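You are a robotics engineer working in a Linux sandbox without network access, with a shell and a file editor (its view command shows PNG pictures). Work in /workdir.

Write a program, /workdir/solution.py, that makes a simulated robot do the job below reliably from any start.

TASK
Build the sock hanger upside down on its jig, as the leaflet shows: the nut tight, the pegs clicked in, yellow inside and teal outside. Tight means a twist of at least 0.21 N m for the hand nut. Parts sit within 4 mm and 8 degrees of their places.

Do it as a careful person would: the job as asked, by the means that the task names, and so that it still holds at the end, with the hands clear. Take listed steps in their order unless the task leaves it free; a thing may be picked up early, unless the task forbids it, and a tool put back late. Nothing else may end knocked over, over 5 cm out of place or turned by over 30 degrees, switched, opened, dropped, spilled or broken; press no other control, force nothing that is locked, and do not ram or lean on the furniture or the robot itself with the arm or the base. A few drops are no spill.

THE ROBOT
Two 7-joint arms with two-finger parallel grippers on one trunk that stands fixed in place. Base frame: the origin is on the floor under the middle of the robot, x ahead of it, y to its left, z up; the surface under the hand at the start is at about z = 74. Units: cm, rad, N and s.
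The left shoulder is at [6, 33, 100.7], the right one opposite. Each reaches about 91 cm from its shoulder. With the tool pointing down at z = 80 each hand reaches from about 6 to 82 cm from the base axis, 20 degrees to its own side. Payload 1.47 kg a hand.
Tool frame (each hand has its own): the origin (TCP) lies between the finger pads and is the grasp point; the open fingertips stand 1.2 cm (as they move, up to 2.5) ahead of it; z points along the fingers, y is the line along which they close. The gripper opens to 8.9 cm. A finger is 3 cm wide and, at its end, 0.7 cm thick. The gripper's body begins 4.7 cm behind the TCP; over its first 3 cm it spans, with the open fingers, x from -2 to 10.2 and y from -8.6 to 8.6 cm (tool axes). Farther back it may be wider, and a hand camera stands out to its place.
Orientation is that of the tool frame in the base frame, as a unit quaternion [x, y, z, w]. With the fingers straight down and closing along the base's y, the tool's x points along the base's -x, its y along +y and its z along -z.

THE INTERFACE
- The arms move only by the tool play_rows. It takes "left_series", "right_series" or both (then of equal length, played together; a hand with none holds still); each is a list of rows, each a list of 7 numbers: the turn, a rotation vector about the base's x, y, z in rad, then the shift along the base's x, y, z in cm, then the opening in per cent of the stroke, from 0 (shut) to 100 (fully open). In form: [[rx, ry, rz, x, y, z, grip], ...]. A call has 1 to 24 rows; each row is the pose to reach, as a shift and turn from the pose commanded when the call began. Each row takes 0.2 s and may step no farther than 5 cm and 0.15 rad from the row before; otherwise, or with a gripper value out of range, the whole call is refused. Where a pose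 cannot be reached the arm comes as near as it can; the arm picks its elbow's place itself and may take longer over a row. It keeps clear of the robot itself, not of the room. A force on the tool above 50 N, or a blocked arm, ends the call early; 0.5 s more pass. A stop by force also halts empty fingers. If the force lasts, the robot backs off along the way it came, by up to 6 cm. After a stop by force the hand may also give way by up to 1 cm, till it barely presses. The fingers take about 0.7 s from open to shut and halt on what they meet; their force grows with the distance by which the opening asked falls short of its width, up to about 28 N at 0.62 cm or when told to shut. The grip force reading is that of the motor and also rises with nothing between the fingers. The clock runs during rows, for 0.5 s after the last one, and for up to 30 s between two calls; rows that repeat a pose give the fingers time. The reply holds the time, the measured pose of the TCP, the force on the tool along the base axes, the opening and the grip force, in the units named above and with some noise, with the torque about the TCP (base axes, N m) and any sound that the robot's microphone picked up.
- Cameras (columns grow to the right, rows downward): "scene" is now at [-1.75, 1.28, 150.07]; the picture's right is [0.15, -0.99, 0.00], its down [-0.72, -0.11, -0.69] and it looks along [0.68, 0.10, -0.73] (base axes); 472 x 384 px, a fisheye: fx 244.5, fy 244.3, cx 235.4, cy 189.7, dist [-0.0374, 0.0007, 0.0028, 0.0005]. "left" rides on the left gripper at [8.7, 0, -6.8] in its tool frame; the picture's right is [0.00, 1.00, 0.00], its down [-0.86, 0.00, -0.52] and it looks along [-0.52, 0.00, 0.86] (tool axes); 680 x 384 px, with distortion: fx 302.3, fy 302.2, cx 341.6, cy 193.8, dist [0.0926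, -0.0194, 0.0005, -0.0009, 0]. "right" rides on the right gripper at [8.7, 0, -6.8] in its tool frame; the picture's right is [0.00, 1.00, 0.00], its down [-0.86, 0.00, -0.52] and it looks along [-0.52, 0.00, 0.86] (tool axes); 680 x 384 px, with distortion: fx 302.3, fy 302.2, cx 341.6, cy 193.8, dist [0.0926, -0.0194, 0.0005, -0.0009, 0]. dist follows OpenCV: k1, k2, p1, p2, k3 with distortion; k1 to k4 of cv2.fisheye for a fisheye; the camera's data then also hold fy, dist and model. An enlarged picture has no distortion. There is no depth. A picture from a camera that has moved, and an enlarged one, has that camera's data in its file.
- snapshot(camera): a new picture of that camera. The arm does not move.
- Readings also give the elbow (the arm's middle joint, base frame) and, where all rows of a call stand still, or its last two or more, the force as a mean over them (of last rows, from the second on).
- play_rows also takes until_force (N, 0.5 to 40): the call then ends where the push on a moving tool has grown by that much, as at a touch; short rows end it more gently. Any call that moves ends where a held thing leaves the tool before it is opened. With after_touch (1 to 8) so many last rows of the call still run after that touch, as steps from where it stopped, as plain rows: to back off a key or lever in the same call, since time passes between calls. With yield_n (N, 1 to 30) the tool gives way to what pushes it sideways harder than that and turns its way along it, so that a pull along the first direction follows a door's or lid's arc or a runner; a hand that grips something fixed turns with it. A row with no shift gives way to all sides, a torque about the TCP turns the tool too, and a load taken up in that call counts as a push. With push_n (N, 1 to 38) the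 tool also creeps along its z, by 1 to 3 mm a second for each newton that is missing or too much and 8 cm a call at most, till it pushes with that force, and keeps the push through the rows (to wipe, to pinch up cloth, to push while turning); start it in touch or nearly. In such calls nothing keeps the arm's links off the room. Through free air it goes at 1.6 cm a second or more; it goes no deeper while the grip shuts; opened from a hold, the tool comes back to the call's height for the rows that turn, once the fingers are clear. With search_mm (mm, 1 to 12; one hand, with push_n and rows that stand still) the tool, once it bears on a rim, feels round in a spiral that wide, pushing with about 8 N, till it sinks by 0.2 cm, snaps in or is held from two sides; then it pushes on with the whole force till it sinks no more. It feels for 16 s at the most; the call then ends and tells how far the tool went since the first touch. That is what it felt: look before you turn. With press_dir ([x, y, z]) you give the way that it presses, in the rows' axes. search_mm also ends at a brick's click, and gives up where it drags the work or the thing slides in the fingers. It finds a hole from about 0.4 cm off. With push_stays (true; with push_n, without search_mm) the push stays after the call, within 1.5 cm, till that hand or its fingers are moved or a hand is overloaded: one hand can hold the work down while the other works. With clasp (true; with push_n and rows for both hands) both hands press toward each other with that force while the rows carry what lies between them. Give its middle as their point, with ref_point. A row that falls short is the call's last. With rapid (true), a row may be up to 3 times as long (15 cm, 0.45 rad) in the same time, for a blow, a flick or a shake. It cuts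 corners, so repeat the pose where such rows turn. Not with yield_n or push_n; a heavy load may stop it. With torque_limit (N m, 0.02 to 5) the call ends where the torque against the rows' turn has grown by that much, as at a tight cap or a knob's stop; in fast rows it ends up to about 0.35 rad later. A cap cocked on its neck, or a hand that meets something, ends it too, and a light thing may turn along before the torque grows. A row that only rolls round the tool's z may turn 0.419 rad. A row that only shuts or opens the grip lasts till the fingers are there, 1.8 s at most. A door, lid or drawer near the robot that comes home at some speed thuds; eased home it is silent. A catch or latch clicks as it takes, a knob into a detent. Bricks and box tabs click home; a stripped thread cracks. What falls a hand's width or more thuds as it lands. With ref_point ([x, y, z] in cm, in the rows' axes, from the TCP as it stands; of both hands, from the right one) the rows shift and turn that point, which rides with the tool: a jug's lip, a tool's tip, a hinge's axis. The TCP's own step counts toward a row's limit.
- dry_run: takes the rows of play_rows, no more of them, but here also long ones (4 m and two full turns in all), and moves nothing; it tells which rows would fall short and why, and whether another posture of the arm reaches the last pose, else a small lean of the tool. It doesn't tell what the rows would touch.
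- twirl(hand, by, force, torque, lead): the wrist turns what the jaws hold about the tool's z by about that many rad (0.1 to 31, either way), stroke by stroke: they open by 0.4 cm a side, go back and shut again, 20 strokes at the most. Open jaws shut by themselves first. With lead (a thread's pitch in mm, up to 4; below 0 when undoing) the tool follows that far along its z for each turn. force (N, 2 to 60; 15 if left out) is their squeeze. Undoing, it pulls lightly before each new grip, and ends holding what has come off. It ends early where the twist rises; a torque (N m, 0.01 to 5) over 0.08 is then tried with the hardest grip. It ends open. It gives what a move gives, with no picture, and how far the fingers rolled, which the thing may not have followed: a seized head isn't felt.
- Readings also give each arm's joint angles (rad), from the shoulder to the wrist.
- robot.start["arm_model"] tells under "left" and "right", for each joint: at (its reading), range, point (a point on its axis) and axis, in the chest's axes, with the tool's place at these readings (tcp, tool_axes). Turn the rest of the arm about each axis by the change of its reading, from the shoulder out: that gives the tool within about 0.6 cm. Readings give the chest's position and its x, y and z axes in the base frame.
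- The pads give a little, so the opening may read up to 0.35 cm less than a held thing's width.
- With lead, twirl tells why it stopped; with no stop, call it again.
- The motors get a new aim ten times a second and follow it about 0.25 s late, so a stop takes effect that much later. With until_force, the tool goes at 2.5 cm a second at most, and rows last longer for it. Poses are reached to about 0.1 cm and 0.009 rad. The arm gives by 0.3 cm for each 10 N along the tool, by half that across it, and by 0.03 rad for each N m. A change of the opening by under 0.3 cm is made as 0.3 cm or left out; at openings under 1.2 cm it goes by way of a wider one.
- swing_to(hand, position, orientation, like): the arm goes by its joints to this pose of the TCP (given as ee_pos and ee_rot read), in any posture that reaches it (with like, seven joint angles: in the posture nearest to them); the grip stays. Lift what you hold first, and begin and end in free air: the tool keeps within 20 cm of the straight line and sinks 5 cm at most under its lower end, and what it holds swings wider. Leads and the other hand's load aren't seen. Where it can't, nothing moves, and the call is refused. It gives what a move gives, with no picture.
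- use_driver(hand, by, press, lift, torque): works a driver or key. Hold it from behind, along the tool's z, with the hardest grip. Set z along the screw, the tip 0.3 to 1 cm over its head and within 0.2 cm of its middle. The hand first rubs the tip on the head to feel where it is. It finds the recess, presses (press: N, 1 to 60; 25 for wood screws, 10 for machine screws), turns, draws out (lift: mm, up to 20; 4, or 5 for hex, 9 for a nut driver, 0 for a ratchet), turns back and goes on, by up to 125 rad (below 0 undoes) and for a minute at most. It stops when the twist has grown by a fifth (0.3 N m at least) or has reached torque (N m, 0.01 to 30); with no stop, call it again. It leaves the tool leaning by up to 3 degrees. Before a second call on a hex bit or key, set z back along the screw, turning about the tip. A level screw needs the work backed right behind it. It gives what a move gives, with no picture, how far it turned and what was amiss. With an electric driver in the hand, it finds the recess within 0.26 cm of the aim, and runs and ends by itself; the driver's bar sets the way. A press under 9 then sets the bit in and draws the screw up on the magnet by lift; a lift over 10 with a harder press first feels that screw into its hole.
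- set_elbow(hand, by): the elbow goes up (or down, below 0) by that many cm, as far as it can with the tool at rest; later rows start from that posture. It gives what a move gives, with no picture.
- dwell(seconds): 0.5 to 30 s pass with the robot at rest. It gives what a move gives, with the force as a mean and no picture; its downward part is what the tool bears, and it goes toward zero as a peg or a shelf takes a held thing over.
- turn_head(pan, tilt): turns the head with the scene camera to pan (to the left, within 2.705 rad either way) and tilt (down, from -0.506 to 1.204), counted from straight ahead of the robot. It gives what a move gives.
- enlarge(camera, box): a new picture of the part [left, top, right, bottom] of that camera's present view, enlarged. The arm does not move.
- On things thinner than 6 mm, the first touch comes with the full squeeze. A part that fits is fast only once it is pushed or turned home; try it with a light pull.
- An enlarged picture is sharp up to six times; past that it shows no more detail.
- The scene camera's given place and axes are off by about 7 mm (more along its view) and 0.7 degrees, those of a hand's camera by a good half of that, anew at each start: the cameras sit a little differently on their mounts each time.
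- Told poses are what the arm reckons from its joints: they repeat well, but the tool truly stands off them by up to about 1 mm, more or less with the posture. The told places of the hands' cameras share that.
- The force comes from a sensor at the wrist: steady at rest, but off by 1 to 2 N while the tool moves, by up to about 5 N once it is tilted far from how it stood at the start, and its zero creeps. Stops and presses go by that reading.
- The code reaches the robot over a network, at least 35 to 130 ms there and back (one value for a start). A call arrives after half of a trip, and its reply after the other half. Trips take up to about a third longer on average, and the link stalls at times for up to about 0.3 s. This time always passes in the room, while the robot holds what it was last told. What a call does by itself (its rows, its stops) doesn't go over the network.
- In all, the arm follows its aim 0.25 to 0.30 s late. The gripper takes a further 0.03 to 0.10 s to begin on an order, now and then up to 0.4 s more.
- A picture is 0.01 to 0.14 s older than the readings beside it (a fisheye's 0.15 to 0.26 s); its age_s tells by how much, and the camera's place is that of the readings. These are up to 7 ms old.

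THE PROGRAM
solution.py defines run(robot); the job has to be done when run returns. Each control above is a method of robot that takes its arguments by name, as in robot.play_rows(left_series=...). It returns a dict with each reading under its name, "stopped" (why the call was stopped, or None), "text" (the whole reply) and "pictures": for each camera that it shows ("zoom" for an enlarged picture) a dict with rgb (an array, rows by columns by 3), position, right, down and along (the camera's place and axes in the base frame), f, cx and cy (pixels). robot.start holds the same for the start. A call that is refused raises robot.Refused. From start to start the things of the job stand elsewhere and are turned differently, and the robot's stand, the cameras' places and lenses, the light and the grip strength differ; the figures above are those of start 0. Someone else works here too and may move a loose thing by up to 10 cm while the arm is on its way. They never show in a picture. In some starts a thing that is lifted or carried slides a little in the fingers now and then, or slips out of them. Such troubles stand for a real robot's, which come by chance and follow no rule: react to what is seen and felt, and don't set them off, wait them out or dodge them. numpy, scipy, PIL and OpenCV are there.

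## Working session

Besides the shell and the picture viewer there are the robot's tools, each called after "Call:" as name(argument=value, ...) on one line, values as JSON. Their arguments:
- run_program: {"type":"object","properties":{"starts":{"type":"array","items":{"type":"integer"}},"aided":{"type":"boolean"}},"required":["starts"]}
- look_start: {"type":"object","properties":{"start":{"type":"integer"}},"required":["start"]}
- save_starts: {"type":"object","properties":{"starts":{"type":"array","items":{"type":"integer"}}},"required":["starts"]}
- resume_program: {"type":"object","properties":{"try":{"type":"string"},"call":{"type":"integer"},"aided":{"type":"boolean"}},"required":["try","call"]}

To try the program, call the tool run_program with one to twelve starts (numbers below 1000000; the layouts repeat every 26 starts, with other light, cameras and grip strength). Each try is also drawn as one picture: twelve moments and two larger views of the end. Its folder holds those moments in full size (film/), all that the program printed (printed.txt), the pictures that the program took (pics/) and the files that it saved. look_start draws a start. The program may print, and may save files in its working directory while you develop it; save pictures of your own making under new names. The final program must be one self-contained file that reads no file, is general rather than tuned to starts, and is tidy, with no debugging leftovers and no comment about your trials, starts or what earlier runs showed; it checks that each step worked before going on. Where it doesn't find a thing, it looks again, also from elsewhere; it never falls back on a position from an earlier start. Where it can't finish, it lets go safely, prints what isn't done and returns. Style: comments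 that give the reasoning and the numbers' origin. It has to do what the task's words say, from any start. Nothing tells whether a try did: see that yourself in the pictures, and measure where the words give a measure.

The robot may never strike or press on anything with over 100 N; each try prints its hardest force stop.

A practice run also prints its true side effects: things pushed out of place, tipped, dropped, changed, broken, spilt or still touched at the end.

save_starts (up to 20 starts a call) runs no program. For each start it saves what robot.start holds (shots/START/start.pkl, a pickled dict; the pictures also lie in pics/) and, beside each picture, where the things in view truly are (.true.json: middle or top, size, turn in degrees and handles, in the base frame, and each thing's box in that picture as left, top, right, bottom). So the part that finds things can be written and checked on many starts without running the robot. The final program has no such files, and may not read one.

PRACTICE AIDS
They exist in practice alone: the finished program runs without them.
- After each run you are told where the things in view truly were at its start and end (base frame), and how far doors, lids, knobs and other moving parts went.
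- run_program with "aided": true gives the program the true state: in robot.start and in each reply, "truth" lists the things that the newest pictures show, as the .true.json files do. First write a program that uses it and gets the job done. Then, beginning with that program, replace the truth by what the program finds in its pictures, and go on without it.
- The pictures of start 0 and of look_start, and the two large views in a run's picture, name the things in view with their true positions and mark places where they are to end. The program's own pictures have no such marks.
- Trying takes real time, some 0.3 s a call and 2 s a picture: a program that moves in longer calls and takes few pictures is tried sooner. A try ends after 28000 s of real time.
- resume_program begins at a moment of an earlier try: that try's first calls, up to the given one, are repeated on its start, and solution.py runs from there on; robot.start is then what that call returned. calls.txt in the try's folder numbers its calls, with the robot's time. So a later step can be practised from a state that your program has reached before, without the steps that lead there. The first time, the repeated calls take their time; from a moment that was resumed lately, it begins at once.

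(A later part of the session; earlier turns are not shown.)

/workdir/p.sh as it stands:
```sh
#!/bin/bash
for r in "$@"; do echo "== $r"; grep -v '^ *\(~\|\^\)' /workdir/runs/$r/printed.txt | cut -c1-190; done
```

Call:
run_program(starts=[1,3], aided=true)

```text
start 1: the program ran to its end; ended at 658 s after 281 calls; force stops 0; side effects: sd peg yellow is still touched; picture: runs/019_start1/film.png
truly, at the start (base frame, cm): hanger arm middle [33.1, 18.4, 74.7], turned -118.0 degrees; hanger arm middle [68.1, 25.6, 74.7], turned 115.0 degrees; hanger arm middle [38.5, 37.1, 74.7], turned 39.0 degrees; hanger arm middle [48.5, 18.8, 74.7], turned 116.0 degrees; hanger arm middle [65.9, -16.5, 74.7], turned -86.0 degrees; hanger arm middle [47.8, 34.0, 74.7], turned 101.0 degrees; locking disc middle [56.5, -28.2, 74.8], turned 112.0 degrees; hand nut middle [62.4, -38.7, 74.7], turned -105.0 degrees; yellow swivel peg middle [33.4, -21.0, 78.3], turned -97.0 degrees; yellow swivel peg middle [32.8, -25.4, 78.3], turned -97.0 degrees; yellow swivel peg middle [32.3, -29.9, 78.3], turned -97.0 degrees; yellow swivel peg middle [37.6, -21.5, 78.3], turned -97.0 degrees; yellow swivel peg middle [37.0, -25.9, 78.3], turned -97.0 degrees; yellow swivel peg middle [36.4, -30.4, 78.3], turned -97.0 degrees; teal swivel peg middle [41.7, -22.0, 78.3], turned -97.0 degrees; teal swivel peg middle [41.2, -26.5, 78.3], turned -97.0 degrees
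truly, at the end (base frame, cm): hanger arm middle [37.0, -4.9, 82.9], turned -170.0 degrees; hanger arm middle [39.6, 3.1, 82.9], turned 135.0 degrees; hanger arm middle [51.7, -9.7, 82.9], turned -48.0 degrees; hanger arm middle [48.1, 5.4, 82.9], turned 75.0 degrees; hanger arm middle [43.3, -11.7, 82.9], turned -105.0 degrees; hanger arm middle [54.3, -1.0, 82.9], turned 15.0 degrees; locking disc middle [45.8, -3.2, 84.4], turned 125.0 degrees; hand nut middle [45.8, -3.1, 85.9], turned -92.0 degrees; yellow swivel peg middle [38.5, -5.0, 88.8], turned -151.0 degrees; yellow swivel peg middle [32.8, -25.5, 78.3], turned -97.0 degrees; yellow swivel peg middle [32.3, -29.9, 78.3], turned -97.0 degrees; yellow swivel peg middle [43.4, -11.3, 86.4], turned -106.0 degrees; yellow swivel peg middle [37.0, -26.0, 78.3], turned -97.0 degrees; yellow swivel peg middle [36.4, -30.5, 78.3], turned -97.0 degrees; teal swivel peg middle [41.7, -22.1, 78.3], turned -97.0 degrees; teal swivel peg middle [41.2, -26.5, 78.3], turned -97.0 degrees
5, 0.1, -0.47] 
 search 0.19 None [2.39 0.76 6.59] [0.0, -0.22, -0.02] 
 hold [-0.2   0.   -0.03] [0.    0.088 0.001] [0.76] True 1.2
 socket [-0.02  0.38  0.  ] [0.17 0.44]
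 aim [ 0.5   0.06 -0.02] [-0.039  0.073 -0.035] hub [46.   -0.99] 27.1 sag 0.01
 down 0.83 [ 0.  -0.1 -0.3] None
 search 0.17 None [ 0.94 -0.26  7.29] [0.0, 0.23, -0.58] 
 search 0.20 None [ 1.77 -0.03  6.41] [-0.25, 0.06, 0.02] 
 hold [ 0.   -0.   -0.05] [ 0.001 -0.021 -0.001] [1.] True 1.2
 hold2 [-0.07 -0.    0.01] [ 0.001 -0.005 -0.   ] [1.]
 socket [-0.02  0.03 -0.  ] [0.   0.29]
 aim [ 0.16 -0.36 -0.01] [-0.001 -0.007  0.045] hub [45.96 -1.04] 29.8 sag 0.00
 down 1.19 [0.4 0.1 0.9] None
 search 1.03 None [ 0.39 -0.22  7.61] [-0.35, 0.04, 0.0] 
 hold [ 0.02  0.   -0.01] [-0.001 -0.013  0.   ] [1.] True 1.2
 hold2 [-0.01  0.    0.01] [-0.001 -0.004  0.   ] [1.]
 socket [0.02 0.1  0.  ] [0.   0.21]
 aim [-0.01  0.25  0.07] [ 0.003 -0.001 -0.024] hub [45.98 -1.  ] 28.4 sag 0.02
 down 1.18 [0.4 0.1 1.1] None
 search 1.02 None [ 0.43 -0.31  7.86] [-0.28, -0.08, -0.02] 
 hold [ 0.02 -0.   -0.02] [ 0.    -0.016  0.   ] [0.97] True 1.2
 hold2 [-0.02 -0.    0.01] [ 0.    -0.004  0.   ] [0.93]
 socket [0.04 0.21 0.  ] [0.12 0.26]
 aim [ 0.   -0.04 -0.03] [ 0.005 -0.009 -0.002] hub [45.98 -1.  ] 28.3 sag 0.03
 down 1.12 [0.2 0.1 1.2] None
 search 0.98 None [ 0.34 -0.31  7.85] [-0.3, -0.12, -0.03] 
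 hold [ 0.03  0.   -0.03] [-0.    -0.019  0.   ] [1.] True 1.2
 hold2 [-0.02 -0.    0.01] [-0.001 -0.004 -0.   ] [0.93]
 socket [0.05 0.15 0.  ] [0.04 0.21]
 aim [ 0.05 -0.03  0.  ] [ 0.008 -0.006 -0.006] hub [45.96 -0.98] 28.3 sag 0.01
 down 1.14 [0.3 0.1 0.9] None
 search 0.97 None [ 0.45 -0.32  7.89] [-0.3, 0.02, -0.02] 
Trouble: the yellow peg does not go on
Traceback (most recent call last):
  File "solution.py", line 1656, in run
    try: _run(robot)
         ~~~~^^^^^^^
  File "solution.py", line 1624, in run
    Job(robot).build()
    ~~~~~~~~~~~~~~~~^^
  File "solution.py", line 1611, in build
    self.transfer(kind)
    ~~~~~~~~~~~~~^^^^^^
  File "solution.py", line 1650, in _tr
    print('@',_dump(self),kind.name,'cpu %.0f'%_tm.process_time()); return _transfer(self,kind)
                                                                           ~~~~~~~~~^^^^^^^^^^^
  File "solution.py", line 1517, in transfer
    target = self.put(hand, target)
  File "solution.py", line 1448, in put
    raise Trouble(f'the {kind.name} does not go on')
<run_path>.Trouble: the yellow peg does not go on

start 3: the program ran to its end; ended at 1856 s after 833 calls; force stops 0; side effects: sd peg yellow is still touched; picture: runs/019_start3/film.png
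truly, at the start (base frame, cm): hanger arm middle [65.6, 21.0, 74.7], turned 81.0 degrees; hanger arm middle [31.8, 35.1, 74.7], turned -136.0 degrees; hanger arm middle [43.6, 14.8, 74.7], turned 63.0 degrees; hanger arm middle [52.4, 17.3, 74.7], turned 69.0 degrees; hanger arm middle [43.0, 29.9, 74.7], turned 61.0 degrees; hanger arm middle [28.0, 12.4, 74.7], turned 122.0 degrees; locking disc middle [41.0, -43.4, 74.8], turned 125.0 degrees; hand nut middle [24.8, -47.7, 74.7], turned 59.0 degrees; yellow swivel peg middle [27.6, -25.8, 78.3], turned -96.0 degrees; yellow swivel peg middle [32.2, -21.8, 78.3], turned -96.0 degrees; yellow swivel peg middle [31.7, -26.2, 78.3], turned -96.0 degrees; yellow swivel peg middle [31.3, -30.7, 78.3], turned -96.0 degrees; teal swivel peg middle [36.4, -22.2, 78.3], turned -96.0 degrees; teal swivel peg middle [35.9, -26.6, 78.3], turned -96.0 degrees; teal swivel peg middle [35.5, -31.1, 78.3], turned -96.0 degrees; teal swivel peg middle [40.5, -22.6, 78.3], turned -96.0 degrees
truly, at the end (base frame, cm): hanger arm middle [41.9, 3.0, 83.9], turned 84.0 degrees; hanger arm middle [32.8, -9.3, 83.4], turned -156.0 degrees; hanger arm middle [47.9, -10.9, 85.2], turned -36.0 degrees; hanger arm middle [49.0, -2.3, 84.9], turned 23.0 degrees; hanger arm middle [33.9, -0.4, 83.2], turned 142.0 degrees; hanger arm middle [39.6, -14.5, 84.4], turned -99.0 degrees; locking disc middle [40.6, -5.6, 85.6], turned 179.0 degrees; hand nut middle [40.5, -5.6, 87.1], turned 148.0 degrees; yellow swivel peg middle [27.6, -25.8, 78.3], turned -96.0 degrees; yellow swivel peg middle [39.2, -14.0, 87.8], turned -97.0 degrees; yellow swivel peg middle [33.8, -0.5, 86.6], turned -34.0 degrees; yellow swivel peg middle [47.6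, -10.7, 89.0], turned -33.0 degrees; teal swivel peg middle [36.4, -22.2, 78.3], turned -96.0 degrees; teal swivel peg middle [35.9, -26.6, 78.3], turned -96.0 degrees; teal swivel peg middle [35.5, -31.1, 78.3], turned -96.0 degrees; teal swivel peg middle [40.5, -22.6, 78.3], turned -96.0 degrees
.99] [0.17, -0.13, -0.39] 
 search 0.30 None [-0.72  0.87  6.46] [-0.03, 0.26, -0.02] 
 hold [-0.12  0.    0.1 ] [0.001 0.02  0.001] [0.8] True 1.19
 hold2 [-0.02  0.   -0.  ] [0.    0.003 0.   ] [0.77]
 socket [-0.02  0.01  0.  ] [0.21 0.47]
 aim [-0.04 -0.03  0.09] [-0.002 -0.013 -0.008] hub [40.86 -5.94] 29.0 sag 0.08
 down 0.37 [-0.3  0.9 -0.2] None
 search 0.31 None [-0.14  0.24  6.22] [-0.01, 0.3, -0.04] 
 search 0.31 None [ 0.99 -0.16  6.25] [-0.17, -0.01, -0.03] 
 hold [-0.11 -0.    0.08] [-0.     0.001 -0.   ] [0.78] True 1.19
 hold2 [-0.04  0.    0.01] [ 0.    -0.002  0.   ] [0.86]
 socket [-0.02  0.1   0.  ] [0.21 0.56]
 aim [-0.09 -0.17  0.05] [ 0.003 -0.006 -0.046] hub [40.93 -5.97] 26.6 sag 0.03
 down 0.92 [ 0.5  0.7 -0.4] None
 search 0.30 None [ 0.73 -0.04  6.71] [0.03, 0.29, -0.39] 
 search 0.32 None [ 0.53 -0.37  6.28] [0.04, 0.33, -0.01] 
 hold [-0.1  -0.    0.09] [-0.    -0.015 -0.   ] [0.88] True 1.19
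 hold2 [0.   0.   0.01] [-0.    -0.001 -0.   ] [0.78]
 socket [0.02 0.06 0.  ] [0.12 0.5 ]
 aim [ 0.02 -0.26 -0.02] [ 0.001  0.001 -0.042] hub [41.01 -6.  ] 24.2 sag -0.02
 down 1.04 [ 0.2  1.2 -0.6] None
 search 0.34 None [-0.72  0.32  6.89] [0.21, 0.31, -0.55] ): it sank and bears again, or is held from two sides; the com
 search 0.34 None [-0.92  0.99  6.17] [-0.03, 0.27, -0.01] 
 hold [-0.1   0.    0.08] [-0.    -0.001  0.   ] [0.83] True 1.19
 hold2 [-0.03  0.    0.01] [-0.001 -0.003  0.   ] [0.88]
 socket [ 0.02 -0.3   0.  ] [0.08 0.53]
 aim [-0.02  0.02  0.06] [0.001 0.006 0.035] hub [40.92 -5.98] 26.3 sag 0.04
 down 0.69 [0.2 1.3 0. ] None
 search 0.06 None [-0.25  0.68  6.52] [0.2, -0.35, -0.32] 
 search 0.04 None [-0.02  1.07  6.33] [-0.03, 0.32, -0.02] 
Trouble: the yellow peg does not go on
Traceback (most recent call last):
  File "solution.py", line 1656, in run
    try: _run(robot)
         ~~~~^^^^^^^
  File "solution.py", line 1624, in run
    Job(robot).build()
    ~~~~~~~~~~~~~~~~^^
  File "solution.py", line 1611, in build
    self.transfer(kind)
    ~~~~~~~~~~~~~^^^^^^
  File "solution.py", line 1650, in _tr
    print('@',_dump(self),kind.name,'cpu %.0f'%_tm.process_time()); return _transfer(self,kind)
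                                                                           ~~~~~~~~~^^^^^^^^^^^
  File "solution.py", line 1517, in transfer
    target = self.put(hand, target)
  File "solution.py", line 1448, in put
    raise Trouble(f'the {kind.name} does not go on')
<run_path>.Trouble: the yellow peg does not go on
```

```bash
cd /workdir; ./p.sh 019_start1 | sed -n '/^@.*disc/,$p' | head -75
```

```text
@ 116 disc cpu 8
pick disc right [ 56.43 -28.23  74.8 ] 0.0 lean 0.00 open 4.7 cost 0.0 seat 0 t 203.7
 hold [-0.11  0.01  0.05] [ 0.     0.016 -0.001] [1. 1.] True 2.96
 hold2 [-0.1   0.01  0.04] [-0.001  0.013 -0.   ] [1. 1.]
 aim [ 0.17 -0.    0.07] [0.014 0.004 0.006] hub [45.93 -1.09] 29.7 sag 0.01
 down 0.01 [0.3 0.  0.6] None
 after True [45.92 -1.11] 29.7 sag 0.05
@ 132 nut cpu 8
pick nut right [ 62.38 -38.78  74.7 ] -0.0 lean 0.00 open 5.0 cost 0.0 seat 0 t 225.7
 hold [-0.02  0.   -0.08] [-0.     0.037 -0.   ] [0.98 1.  ] True 3.33
 hold2 [-0.09 -0.   -0.01] [-0.     0.002 -0.   ] [0.98 1.  ]
 aim [ 0.04 -0.04  0.05] [ 0.002 -0.006  0.002] hub [45.92 -1.12] 29.7 sag 0.02
 down 1.20 [0.8 0.2 0.4] None
 stroke 4.5 z 88.58 [0.2 0.2 0.4] [-0.03, 0.05, 0.03] 3.28 2.27 
 stroke 9.0 z 88.32 [0.7 0.4 0.3] [-0.03, 0.1, 0.03] 3.2 2.27 
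 stroke 13.5 z 88.21 [0.1 0.2 0.2] [-0.04, 0.1, 0.02] 3.2 2.27 
 stroke 18.0 z 88.07 [ 0.5 -0.4  0. ] [-0.03, 0.07, 0.04] 3.25 2.27 
 stroke 22.5 z 87.95 [1.3 2.6 0. ] [0.0, 0.08, 0.04] 3.28 2.27 
 stroke 27.0 z 87.80 [ 0.1 -0.1  0.1] [0.02, 0.05, 0.01] 3.33 2.27 
 stroke 31.5 z 87.69 [1.  2.5 0. ] [0.08, -0.02, 0.01] 3.28 2.27 
 stroke 36.0 z 87.52 [-0.1  0.5  0.3] [0.03, 0.15, 0.03] 3.25 2.26 
 stroke 37.6 z 87.47 [0.7 0.3 0.1] [0.04, -0.07, -0.09] 3.17 -0.57 d): the torque grew by the amount asked; t
 twist 0.18000000000000002 -0.01 5.33 None
 twist 0.26 -0.01 5.248 None
 twist 0.3 -0.01 5.224 None
 after True [45.85 -1.07] 29.2 sag 0.03
@ 207 yellow peg cpu 10
pick yellow peg right [ 37.53 -21.5   78.35] -97.2 lean 0.00 open 2.9 cost 0.0 seat 4 t 375.4
 hold [-0.04 -0.    0.01] [ 0.001 -0.021  0.001] [1.] True 1.2
 hold2 [-0.1  -0.    0.01] [ 0.001 -0.005  0.   ] [1.]
 socket [-0.07  0.13 -0.  ] [1. 1.]
 aim [ 0.07  0.09 -0.1 ] [ 0.005  0.002 -0.018] hub [45.86 -1.2 ] 28.3 sag -0.12
 down 0.80 [ 0.4 -0.1 -0.7] None
 search 0.10 snap [-0.23 -1.09  8.76] [-0.17, 0.21, -0.61] ): it sank and bears again, or is held from two sides; the com
 after True [45.85 -1.15] 28.1 sag -0.14
@ 222 yellow peg cpu 11
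pick yellow peg right [ 33.37 -21.05  78.35] -97.1 lean 0.00 open 2.9 cost 0.0 seat 3 t 399.7
 hold [-0.07  0.   -0.05] [-0.002 -0.005  0.001] [0.97] True 1.2
 hold2 [-0.12  0.   -0.  ] [-0.002  0.     0.001] [0.97]
 socket [ 0.    0.01 -0.  ] [0.96 1.  ]
 aim [0.19 0.23 0.12] [0.007 0.002 0.008] hub [45.91 -0.97] 28.5 sag -0.02
 down 0.56 [ 0.3  0.  -0.4] None
 search 0.29 None [-0.48 -0.96  7.73] [-0.19, -0.04, -0.18] 
 search 0.26 None [ 2.03 -0.41  7.88] [-0.21, 0.0, -0.06] 
 hold [-0.02 -0.    0.03] [0.002 0.047 0.001] [0.81] True 1.2
 hold2 [ 0.21 -0.    0.  ] [ 0.001  0.003 -0.   ] [0.66]
 socket [-0.03 -0.08  0.  ] [0.25 0.5 ]
 aim [-0.   -0.11 -0.01] [-0.001 -0.003 -0.009] hub [46.01 -0.98] 28.5 sag 0.00
 down 0.68 [ 0.9 -0.2 -0.3] None
 search 0.19 None [ 0.86 -0.32  7.39] [0.15, 0.3, -0.33] 
 search 0.19 None [ 0.7  -0.37  6.65] [-0.23, 0.04, 0.01] 
 hold [-0.18 -0.   -0.01] [0.001 0.043 0.   ] [0.9] True 1.2
 hold2 [ 0.01 -0.    0.  ] [ 0.001  0.002 -0.   ] [0.66]
 socket [-0.07  0.07 -0.  ] [0.25 0.47]
 aim [ 0.08 -0.12  0.07] [-0.002 -0.003  0.006] hub [45.95 -1.  ] 28.9 sag -0.01
 down 0.80 [ 0.5  0.1 -1. ] None
 search 0.22 None [1.12 0.28 7.75] [-0.05, 0.1, -0.47] 
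 search 0.19 None [2.39 0.76 6.59] [0.0, -0.22, -0.02] 
 hold [-0.2   0.   -0.03] [0.    0.088 0.001] [0.76] True 1.2
 socket [-0.02  0.38  0.  ] [0.17 0.44]
 aim [ 0.5   0.06 -0.02] [-0.039  0.073 -0.035] hub [46.   -0.99] 27.1 sag 0.01
 down 0.83 [ 0.  -0.1 -0.3] None
 search 0.17 None [ 0.94 -0.26  7.29] [0.0, 0.23, -0.58] 
 search 0.20 None [ 1.77 -0.03  6.41] [-0.25, 0.06, 0.02] 
 hold [ 0.   -0.   -0.05] [ 0.001 -0.021 -0.001] [1.] True 1.2
 hold2 [-0.07 -0.    0.01] [ 0.001 -0.005 -0.   ] [1.]
 socket [-0.02  0.03 -0.  ] [0.   0.29]
 aim [ 0.16 -0.36 -0.01] [-0.001 -0.007  0.045] hub [45.96 -1.04] 29.8 sag 0.00
 down 1.19 [0.4 0.1 0.9] None
 search 1.03 None [ 0.39 -0.22  7.61] [-0.35, 0.04, 0.0] 
 hold [ 0.02  0.   -0.01] [-0.001 -0.013  0.   ] [1.] True 1.2
 hold2 [-0.01  0.    0.01] [-0.001 -0.004  0.   ] [1.]
 socket [0.02 0.1  0.  ] [0.   0.21]
 aim [-0.01  0.25  0.07] [ 0.003 -0.001 -0.024] hub [45.98 -1.  ] 28.4 sag 0.02
 down 1.18 [0.4 0.1 1.1] None
```

View /workdir/runs/019_start1/film.png

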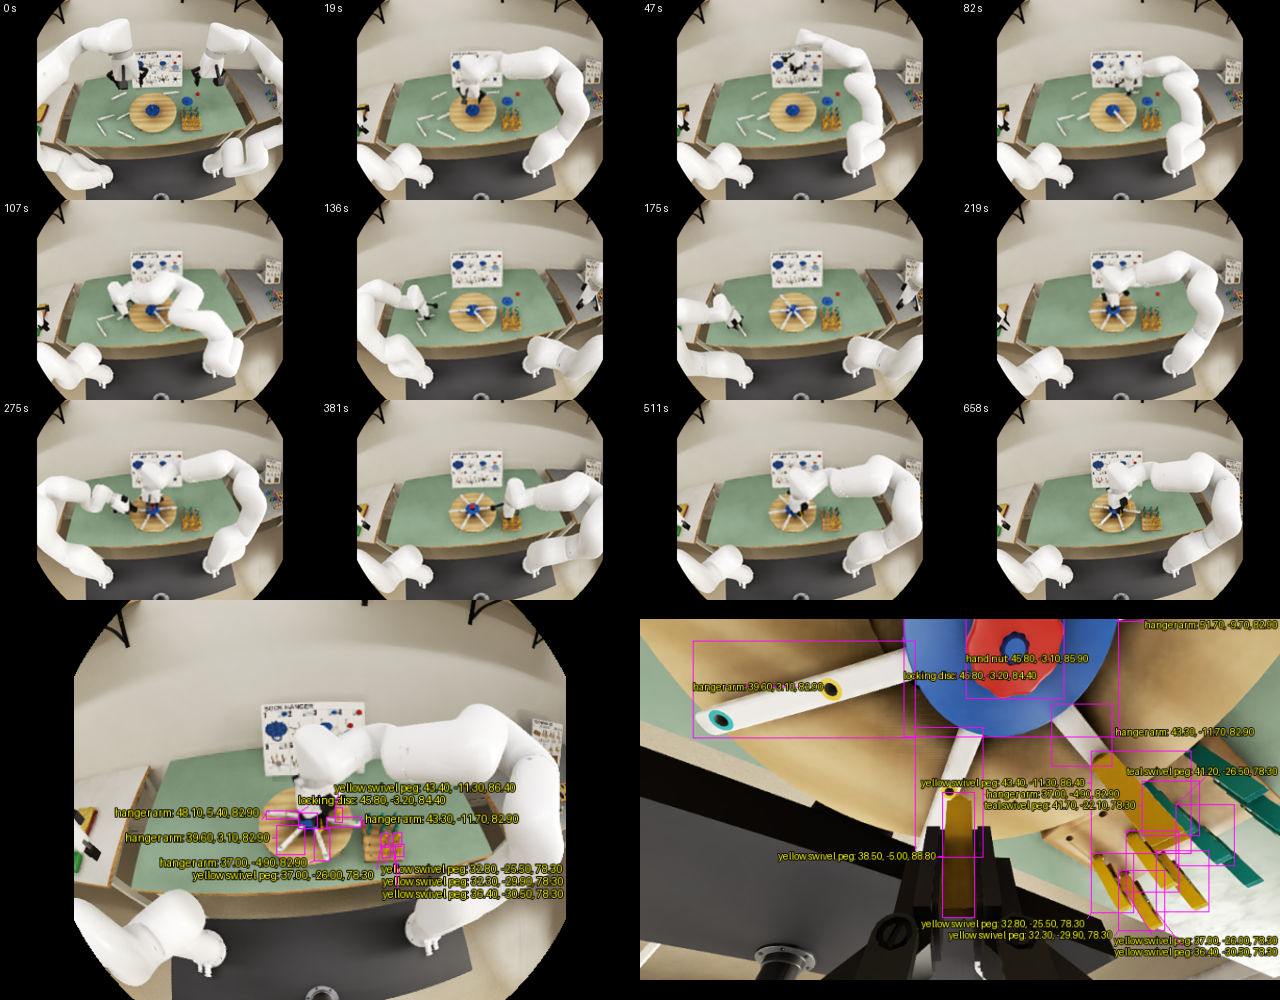

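```bash
cd /workdir && ls && wc -l src/* && cat src/a_head.py src/b_view.py
```

```text
__pycache__
base.py
build.sh
c2.py
c3.py
c4.py
c5.py
cal1.py
dev.py
ed.py
ex1.py
ex2.py
ex3.py
ex4.py
ex5.py
ex6.py
ex7.py
exlib.py
feas.py
fg.py
geo.py
lay.py
lay2.py
lib.py
mock.py
mont.py
my
p.sh
pics
rec.py
res.sh
runs
shots
solution.py
src
start0
sum.py
sw.py
t.py
t2.py
t3.py
tools_show.py
top.py
tr.py
why.py
  128 src/a_head.py
  194 src/b_view.py
  273 src/c_hand.py
  113 src/d_parts.py
   71 src/e_jig.py
  142 src/f_spot.py
  139 src/g_bench.py
  193 src/h_plan.py
  371 src/i_job.py
 1624 total
"""Builds the sock hanger upside down on its jig: six arms, the locking disc, the hand nut, the yellow and the teal pegs.

Lengths are cm, angles rad, forces N; poses are 4x4 matrices in the base frame unless a name says otherwise.
The hanger's arms are called bars here, to tell them from the robot's arms.
"""
import copy
import functools
import itertools
from collections import namedtuple

import cv2
import numpy as np
from scipy.ndimage import gaussian_filter1d, map_coordinates
from scipy.spatial.transform import Rotation

# ---------------------------------------------------------------- sizes of the kit, measured in its pictures and by touch
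TABLE = 74.0
JIG_TOP, JIG_RADIUS, JIG_THICK = 81.68, 15.5, 1.35
JIG_LEG = (11.2, 9.95, 1.55)                         # half its length, how far it stands to the side, half its thickness
HUB_RADIUS = 4.68                                    # of the jig's opening; the hub lies flush in it and can spin
PIN_CIRCLE, PIN_HEIGHT = 2.7, 1.25
RIB_END, RIB_HEIGHT = 4.6, 1.0
STUD_HEIGHT = 4.65
# A bar's frame: origin on its upper face over the pin's hole, x toward the sockets.
BAR_FROM, BAR_TO, BAR_WIDTH, BAR_HEIGHT = -0.65, 13.05, 1.2, 1.4
SOCKET = {'yellow': 5.8, 'teal': 11.8}
PIN_HOLE_RADIUS, SOCKET_RADIUS, RING_RADIUS = 0.385, 0.3, 0.52
# The disc's and the nut's frames: origin in the middle of the upper face.
DISC_RADIUS, DISC_PLATE, DISC_HEIGHT, BOSS_RADIUS, DISC_BORE = 4.4, 0.4, 1.6, 1.5, 0.55
NUT_RADIUS, NUT_WIDTH, NUT_HEIGHT, NUT_BORE = 1.57, 3.3, 1.4, 0.52       # the radius is the mean, the width is over its lobes
# A peg's frame: origin at the stem's tip, z up the peg, x across its two levers.
PEG_HEIGHT, PEG_THICK, PEG_PLUG = 7.3, 1.2, 0.8
PEG_IN_RACK = TABLE + 0.7
RACK_PITCH, RACK_SIZE = (4.5, 4.2), (12.8, 15.8, 1.5)
# The leaflet's frame: origin in the middle of its front foot, x toward its back.
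LEAFLET_WIDTH, LEAFLET_HEIGHT, LEAFLET_SETBACK, LEAFLET_DEPTH = 42.0, 26.6, 14.1, 19.0

# ---------------------------------------------------------------- the robot, from its description and its arm model
STROKE = 8.9
UPPER_ARM, FOREARM, WRIST_OFFSET, WRIST_TO_TCP = 29.77, 35.12, 7.6, 24.68
FINGERS_DOWN = np.diag([-1.0, 1.0, -1.0, 1.0])
CAMERA_MOUNT = np.array([[0, -0.8559, -0.5171, 8.7], [1, 0, 0, 0], [0, -0.5171, 0.8559, -6.84], [0, 0, 0, 1]])
UP = np.array([0.0, 0.0, 1.0])


class Trouble(Exception):
    """A step did not work out; the caller tidies up, looks again and tries anew."""


# ---------------------------------------------------------------- poses
def shift(x=0.0, y=0.0, z=0.0):
    pose = np.eye(4)
    pose[:3, 3] = x, y, z
    return pose


def turn(x=0.0, y=0.0, z=0.0):
    pose = np.eye(4)
    pose[:3, :3] = Rotation.from_rotvec([x, y, z]).as_matrix()
    return pose


def nudge(six):
    """A small change of pose: a shift, then a turn."""
    return shift(*six[:3]) @ turn(*six[3:6])


def shifts(offsets):
    poses = np.tile(np.eye(4), (len(offsets), 1, 1))
    poses[:, :3, 3] = offsets
    return poses


def turns(vectors):
    poses = np.tile(np.eye(4), (len(vectors), 1, 1))
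    poses[:, :3, :3] = Rotation.from_rotvec(vectors).as_matrix()
    return poses


def inverse(pose):
    return np.linalg.inv(pose)


def carry(pose, points):
    """Points given in a pose's frame, in the frame that the pose is given in; takes stacks of poses too."""
    return np.asarray(points, float) @ np.swapaxes(pose[..., :3, :3], -1, -2) + pose[..., None, :3, 3]


def unit(vectors):
    return vectors / np.maximum(np.linalg.norm(vectors, axis=-1, keepdims=True), 1e-9)


def heading(pose):
    return np.arctan2(pose[1, 0], pose[0, 0])


def turn_between(start, end):
    return Rotation.from_matrix(end[:3, :3] @ start[:3, :3].T).as_rotvec()


def distance(a, b):
    return float(np.linalg.norm(a[:3, 3] - b[:3, 3]))


def near(a, b, shift_within, turn_within):
    return distance(a, b) < shift_within and np.linalg.norm(turn_between(a, b)) < turn_within


def spokes(count):
    angles = np.arange(count) * 2 * np.pi / count
    return np.stack([np.cos(angles), np.sin(angles), np.zeros(count)], 1)


def grid(*axes):
    return np.array(list(itertools.product(*axes)), float)


def sheet(middle, half, cell):
    """A level square of points round middle: x grows with the row, y with the column."""
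    steps = cell * np.arange(-round(half / cell), round(half / cell) + 1)
    return np.asarray(middle, float) + np.stack(np.meshgrid(steps, steps, [0.0], indexing='ij'), -1)[:, :, 0]


def line(start, end, spacing=1.0):
    start, end = np.asarray(start, float), np.asarray(end, float)
    return np.linspace(start, end, int(np.ceil(np.linalg.norm(end - start) / spacing)) + 1)


# ---------------------------------------------------------------- pictures
class View:
    """A picture and the camera that took it; a hand's picture also keeps the tool's pose."""

    def __init__(self, picture, tool=None, mount=None, opening=STROKE):
        self.rgb = np.asarray(picture['rgb'], np.float32)
        self.logs = np.moveaxis(np.log(self.rgb + 10), -1, 0).copy()
        self.channels = {}
        self.focal = np.array([picture['f'], picture.get('fy', picture['f'])], float)
        self.centre = np.array([picture['cx'], picture['cy']], float)
        self.fisheye = picture.get('model') == 'fisheye'
        self.dist = np.array(picture.get('dist', np.zeros(5)), float)
        self.pose = np.eye(4)
        self.pose[:3, :3] = Rotation.from_matrix(np.column_stack([picture[k] for k in ('right', 'down', 'along')])).as_matrix()
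        self.pose[:3, 3] = picture['position']
        self.tool, self.hidden = None, np.zeros(self.rgb.shape[:2], np.float32)
        if tool is not None:
            # The camera's axes are told to more digits than the tool's, and they ride with it.
            self.tool = self.pose @ inverse(CAMERA_MOUNT)
            self.tool[:3, 3] = tool[:3, 3]
            self.pose = self.tool @ mount
            self.hidden = self.cover([carry(self.tool, piece) for piece in finger_pieces(opening)])

    @property
    def eye(self):
        return self.pose[:3, 3]

    def project(self, points, camera=None):
        """Pixels of points; far outside the picture for what lies behind or beside the lens."""
        camera = self.pose if camera is None else camera
        local = (np.asarray(points, float) - camera[:3, 3]) @ camera[:3, :3]
        flat = local[..., :2] / np.maximum(local[..., 2:], 1e-3)
        square = np.maximum((flat ** 2).sum(-1, keepdims=True), 1e-12)
        if self.fisheye:
            angle = np.arctan(np.sqrt(square))
            bent = flat * angle * np.polyval([*self.dist[::-1], 1.0], angle ** 2) / np.sqrt(square)
        else:
            k1, k2, p1, p2, k3 = self.dist
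            square = np.minimum(square, 3.0)         # the lens polynomial folds back beyond the picture's corners
            x, y = flat[..., :1], flat[..., 1:]
            bent = flat * (1 + k1 * square + k2 * square ** 2 + k3 * square ** 3) + np.concatenate(
                [2 * p1 * x * y + p2 * (square + 2 * x * x), p1 * (square + 2 * y * y) + 2 * p2 * x * y], -1)
        return np.where(local[..., 2:] > 0.1, bent * self.focal + self.centre, -1e4)

    def inside(self, pixels, border=1.0):
        height, width = self.rgb.shape[:2]
        return ((pixels >= border) & (pixels <= [width - 1 - border, height - 1 - border])).all(-1)

    def shows(self, points):
        """Which points are in the picture and not hidden."""
        pixels = self.project(points)
        return self.inside(pixels, 2) & (self.sample(self.hidden, pixels) == 0)

    def cover(self, pieces):
        """A mask of the picture: 1 where these convex pieces lie, each given by its corners."""
        mask = np.zeros(self.rgb.shape[:2], np.float32)
        for piece in pieces:
            # Lines between all corners are drawn in short steps, since the lens bends them and some pass behind it.
            pairs = piece[np.array(list(itertools.combinations(range(len(piece)), 2)))] if len(piece) <= 8 else piece[:, None]
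            points = np.linspace(pairs[:, 0], pairs[:, -1], 25 if len(piece) <= 8 else 1).reshape(-1, 3)
            pixels = self.project(points[(points - self.eye) @ self.pose[:3, 2] > 1.0])
            if len(pixels) > 2:
                cv2.fillConvexPoly(mask, cv2.convexHull(np.clip(pixels, -2e4, 2e4).round().astype(np.int32)), 1.0)
        return mask

    def behind(self, pieces, border=2):
        """The same picture, with what lies behind these pieces counted as hidden, as what is behind the fingers is."""
        view = copy.copy(self)
        view.hidden = np.maximum(self.hidden, cv2.dilate(self.cover(pieces), np.ones((2 * border + 1,) * 2)))
        return view

    def tint(self, name):
        """From 0 to 1, how much each pixel has this colour; by ratios to green, which shade leaves alone."""
        red, green, blue = self.logs
        warm, cool = red - green, blue - green
        margins = {'blue': lambda: np.minimum(cool - 0.28, cool - warm - 0.7) / 0.2,
                   'red': lambda: (warm - 0.72) / 0.25,
                   'yellow': lambda: np.minimum(-cool - 1.1, 0.75 - warm) / 0.4,
                   'teal': lambda: np.minimum(-warm - 0.5, 0.25 - cool) / 0.25,
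                   'wood': lambda: np.minimum(np.minimum(warm - 0.04, 0.7 - warm) / 0.06, np.minimum(-cool - 0.2, cool + 1.1) / 0.1),
                   'table': lambda: np.minimum(np.minimum(-warm - 0.04, warm + 0.5) / 0.08, (0.15 - cool) / 0.1)}
        if name not in self.channels:
            self.channels[name] = np.clip(0.5 + margins[name](), 0, 1)
        return self.channels[name]

    def mixed(self, mix):
        if mix not in self.channels:
            self.channels[mix] = self.rgb @ np.float32(mix)
        return self.channels[mix]

    @staticmethod
    def sample(channel, pixels):
        return map_coordinates(channel, [pixels[..., 1], pixels[..., 0]], order=1, mode='constant')

    def read(self, channel, points):
        return self.sample(channel, self.project(points))

    def plan(self, channel, points):
        """A channel laid out on a level grid of points, and where the picture shows them."""
        pixels = self.project(points).astype(np.float32)
        shown = self.inside(pixels) & (cv2.remap(self.hidden, pixels, None, cv2.INTER_LINEAR) == 0)
        return cv2.remap(channel, pixels, None, cv2.INTER_LINEAR), shown


class Edge:
    """Sample points on an edge of a part; going outward over it, the given mix of red, green and blue rises."""

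    def __init__(self, points, along, outward, mix):
        self.points = np.asarray(points, float)
        self.along = np.broadcast_to(along, self.points.shape)
        self.outward = np.broadcast_to(outward, self.points.shape)
        self.mix = tuple(mix)

    @classmethod
    def circle(cls, centre, radius, mix, count=48):
        rays = spokes(count)
        return cls(np.asarray(centre) + radius * rays, np.cross(UP, rays), rays, mix)

    @classmethod
    def straight(cls, start, end, outward, mix, spacing=0.2):
        return cls(line(start, end, spacing), unit(np.subtract(end, start, dtype=float)), outward, mix)

    def only(self, keep):
        return Edge(self.points[keep], self.along[keep], self.outward[keep], self.mix)

    def moved(self, pose):
        return Edge(carry(pose, self.points), self.along @ pose[:3, :3].T, self.outward @ pose[:3, :3].T, self.mix)

    def find(self, view, pose, span, least=12.0):
        """Searches across the edge, span cm either way, for a step of at least so many grey levels.

        Gives the model points that have one, the pixels where it is, the normals there, and cm per pixel.
        """
        points = carry(pose, self.points)
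        pixels = view.project(points)
        along = unit(view.project(carry(pose, self.points + 0.02 * self.along)) - pixels)
        normals = along[:, ::-1] * [1, -1]
        outward = view.project(carry(pose, self.points + 0.02 * self.outward)) - pixels
        normals = normals * np.sign((outward * normals).sum(1))[:, None]
        scale = np.linalg.norm(points - view.eye, axis=1) / view.focal[0]
        reach = max(3.0, span / np.median(scale)) if len(scale) else 3.0
        steps = np.arange(-reach - 2, reach + 2.01, 0.5)
        track = pixels[:, None] + normals[:, None] * steps[:, None]
        profile = view.sample(view.mixed(self.mix), np.clip(track, 0, np.array(view.rgb.shape[1::-1]) - 1))
        slope = 8 * gaussian_filter1d(profile, 2.0, axis=1, order=1)          # about the height of a sharp step
        best = slope.argmax(1)
        rows, peak = np.arange(len(best)), np.clip(best, 1, len(steps) - 2)
        before, top, after = slope[rows, peak - 1], slope[rows, peak], slope[rows, peak + 1]
        offset = steps[peak] + 0.25 * (before - after) / np.minimum(before - 2 * top + after, -1e-6)
        found = pixels + normals * offset[:, None]
        good = view.shows(points) & view.inside(found, 2) & (top > least) & (abs(offset) < reach + 1)
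        return self.points[good], found[good], normals[good], scale[good]


def solve(misses, values, spread, noise):
    """Robust Gauss-Newton. spread is each unknown's prior about zero; misses much larger than noise count for little."""
    values, count = np.array(values, float), len(spread)
    for _ in range(6):
        miss = misses(values)
        slopes = np.column_stack([(misses(values + 1e-4 * np.eye(count)[k]) - miss) / 1e-4 for k in range(count)])
        weights = 1 / (noise ** 2 + miss ** 2) / 6    # neighbouring samples share their errors, so six count as one
        prior = np.diag(1 / np.square(spread))
        values -= np.linalg.solve(slopes.T @ (slopes * weights[:, None]) + prior, slopes.T @ (weights * miss) + prior @ values)
    return values


def fit(views, edges, pose, spread, spans, frame=None):
    """Moves a thing's pose till its edges lie on those in the pictures; edges(view, pose) lists what a view can show.

    spread is the shift and turn to be expected in the given frame, by default along the base's axes at the pose.
    Gives the pose, and for each kind of edge that is in view the share of its samples that lie on a step.
    """
    frame = shift(*pose[:3, 3]) if frame is None else frame
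    local, six = inverse(frame) @ pose, np.zeros(6)
    for span in spans:
        seen, place = [], frame @ nudge(six) @ local
        for view in views:
            for index, edge in enumerate(edges(view, place)):
                seen.append((view, index, view.shows(carry(place, edge.points)).sum(), *edge.find(view, place, span)))
        if sum(len(item[3]) for item in seen) < 10:
            return pose, np.zeros(1)

        def misses(values):
            moved = frame @ nudge(values) @ local
            return [((view.project(carry(moved, points)) - found) * normals).sum(1) * scale
                    for view, _, _, points, found, normals, scale in seen]

        six = solve(lambda values: np.concatenate(misses(values)), six, np.maximum(spread, 1e-5), span / 4)
    kinds = [item[1] for item in seen]
    wanted = np.bincount(kinds, [item[2] for item in seen])
    met = np.bincount(kinds, [(abs(miss) < max(span, 0.12)).sum() for miss in misses(six)])
    return frame @ nudge(six) @ local, (met / np.maximum(wanted, 1))[wanted >= min(8, wanted.max())]
```

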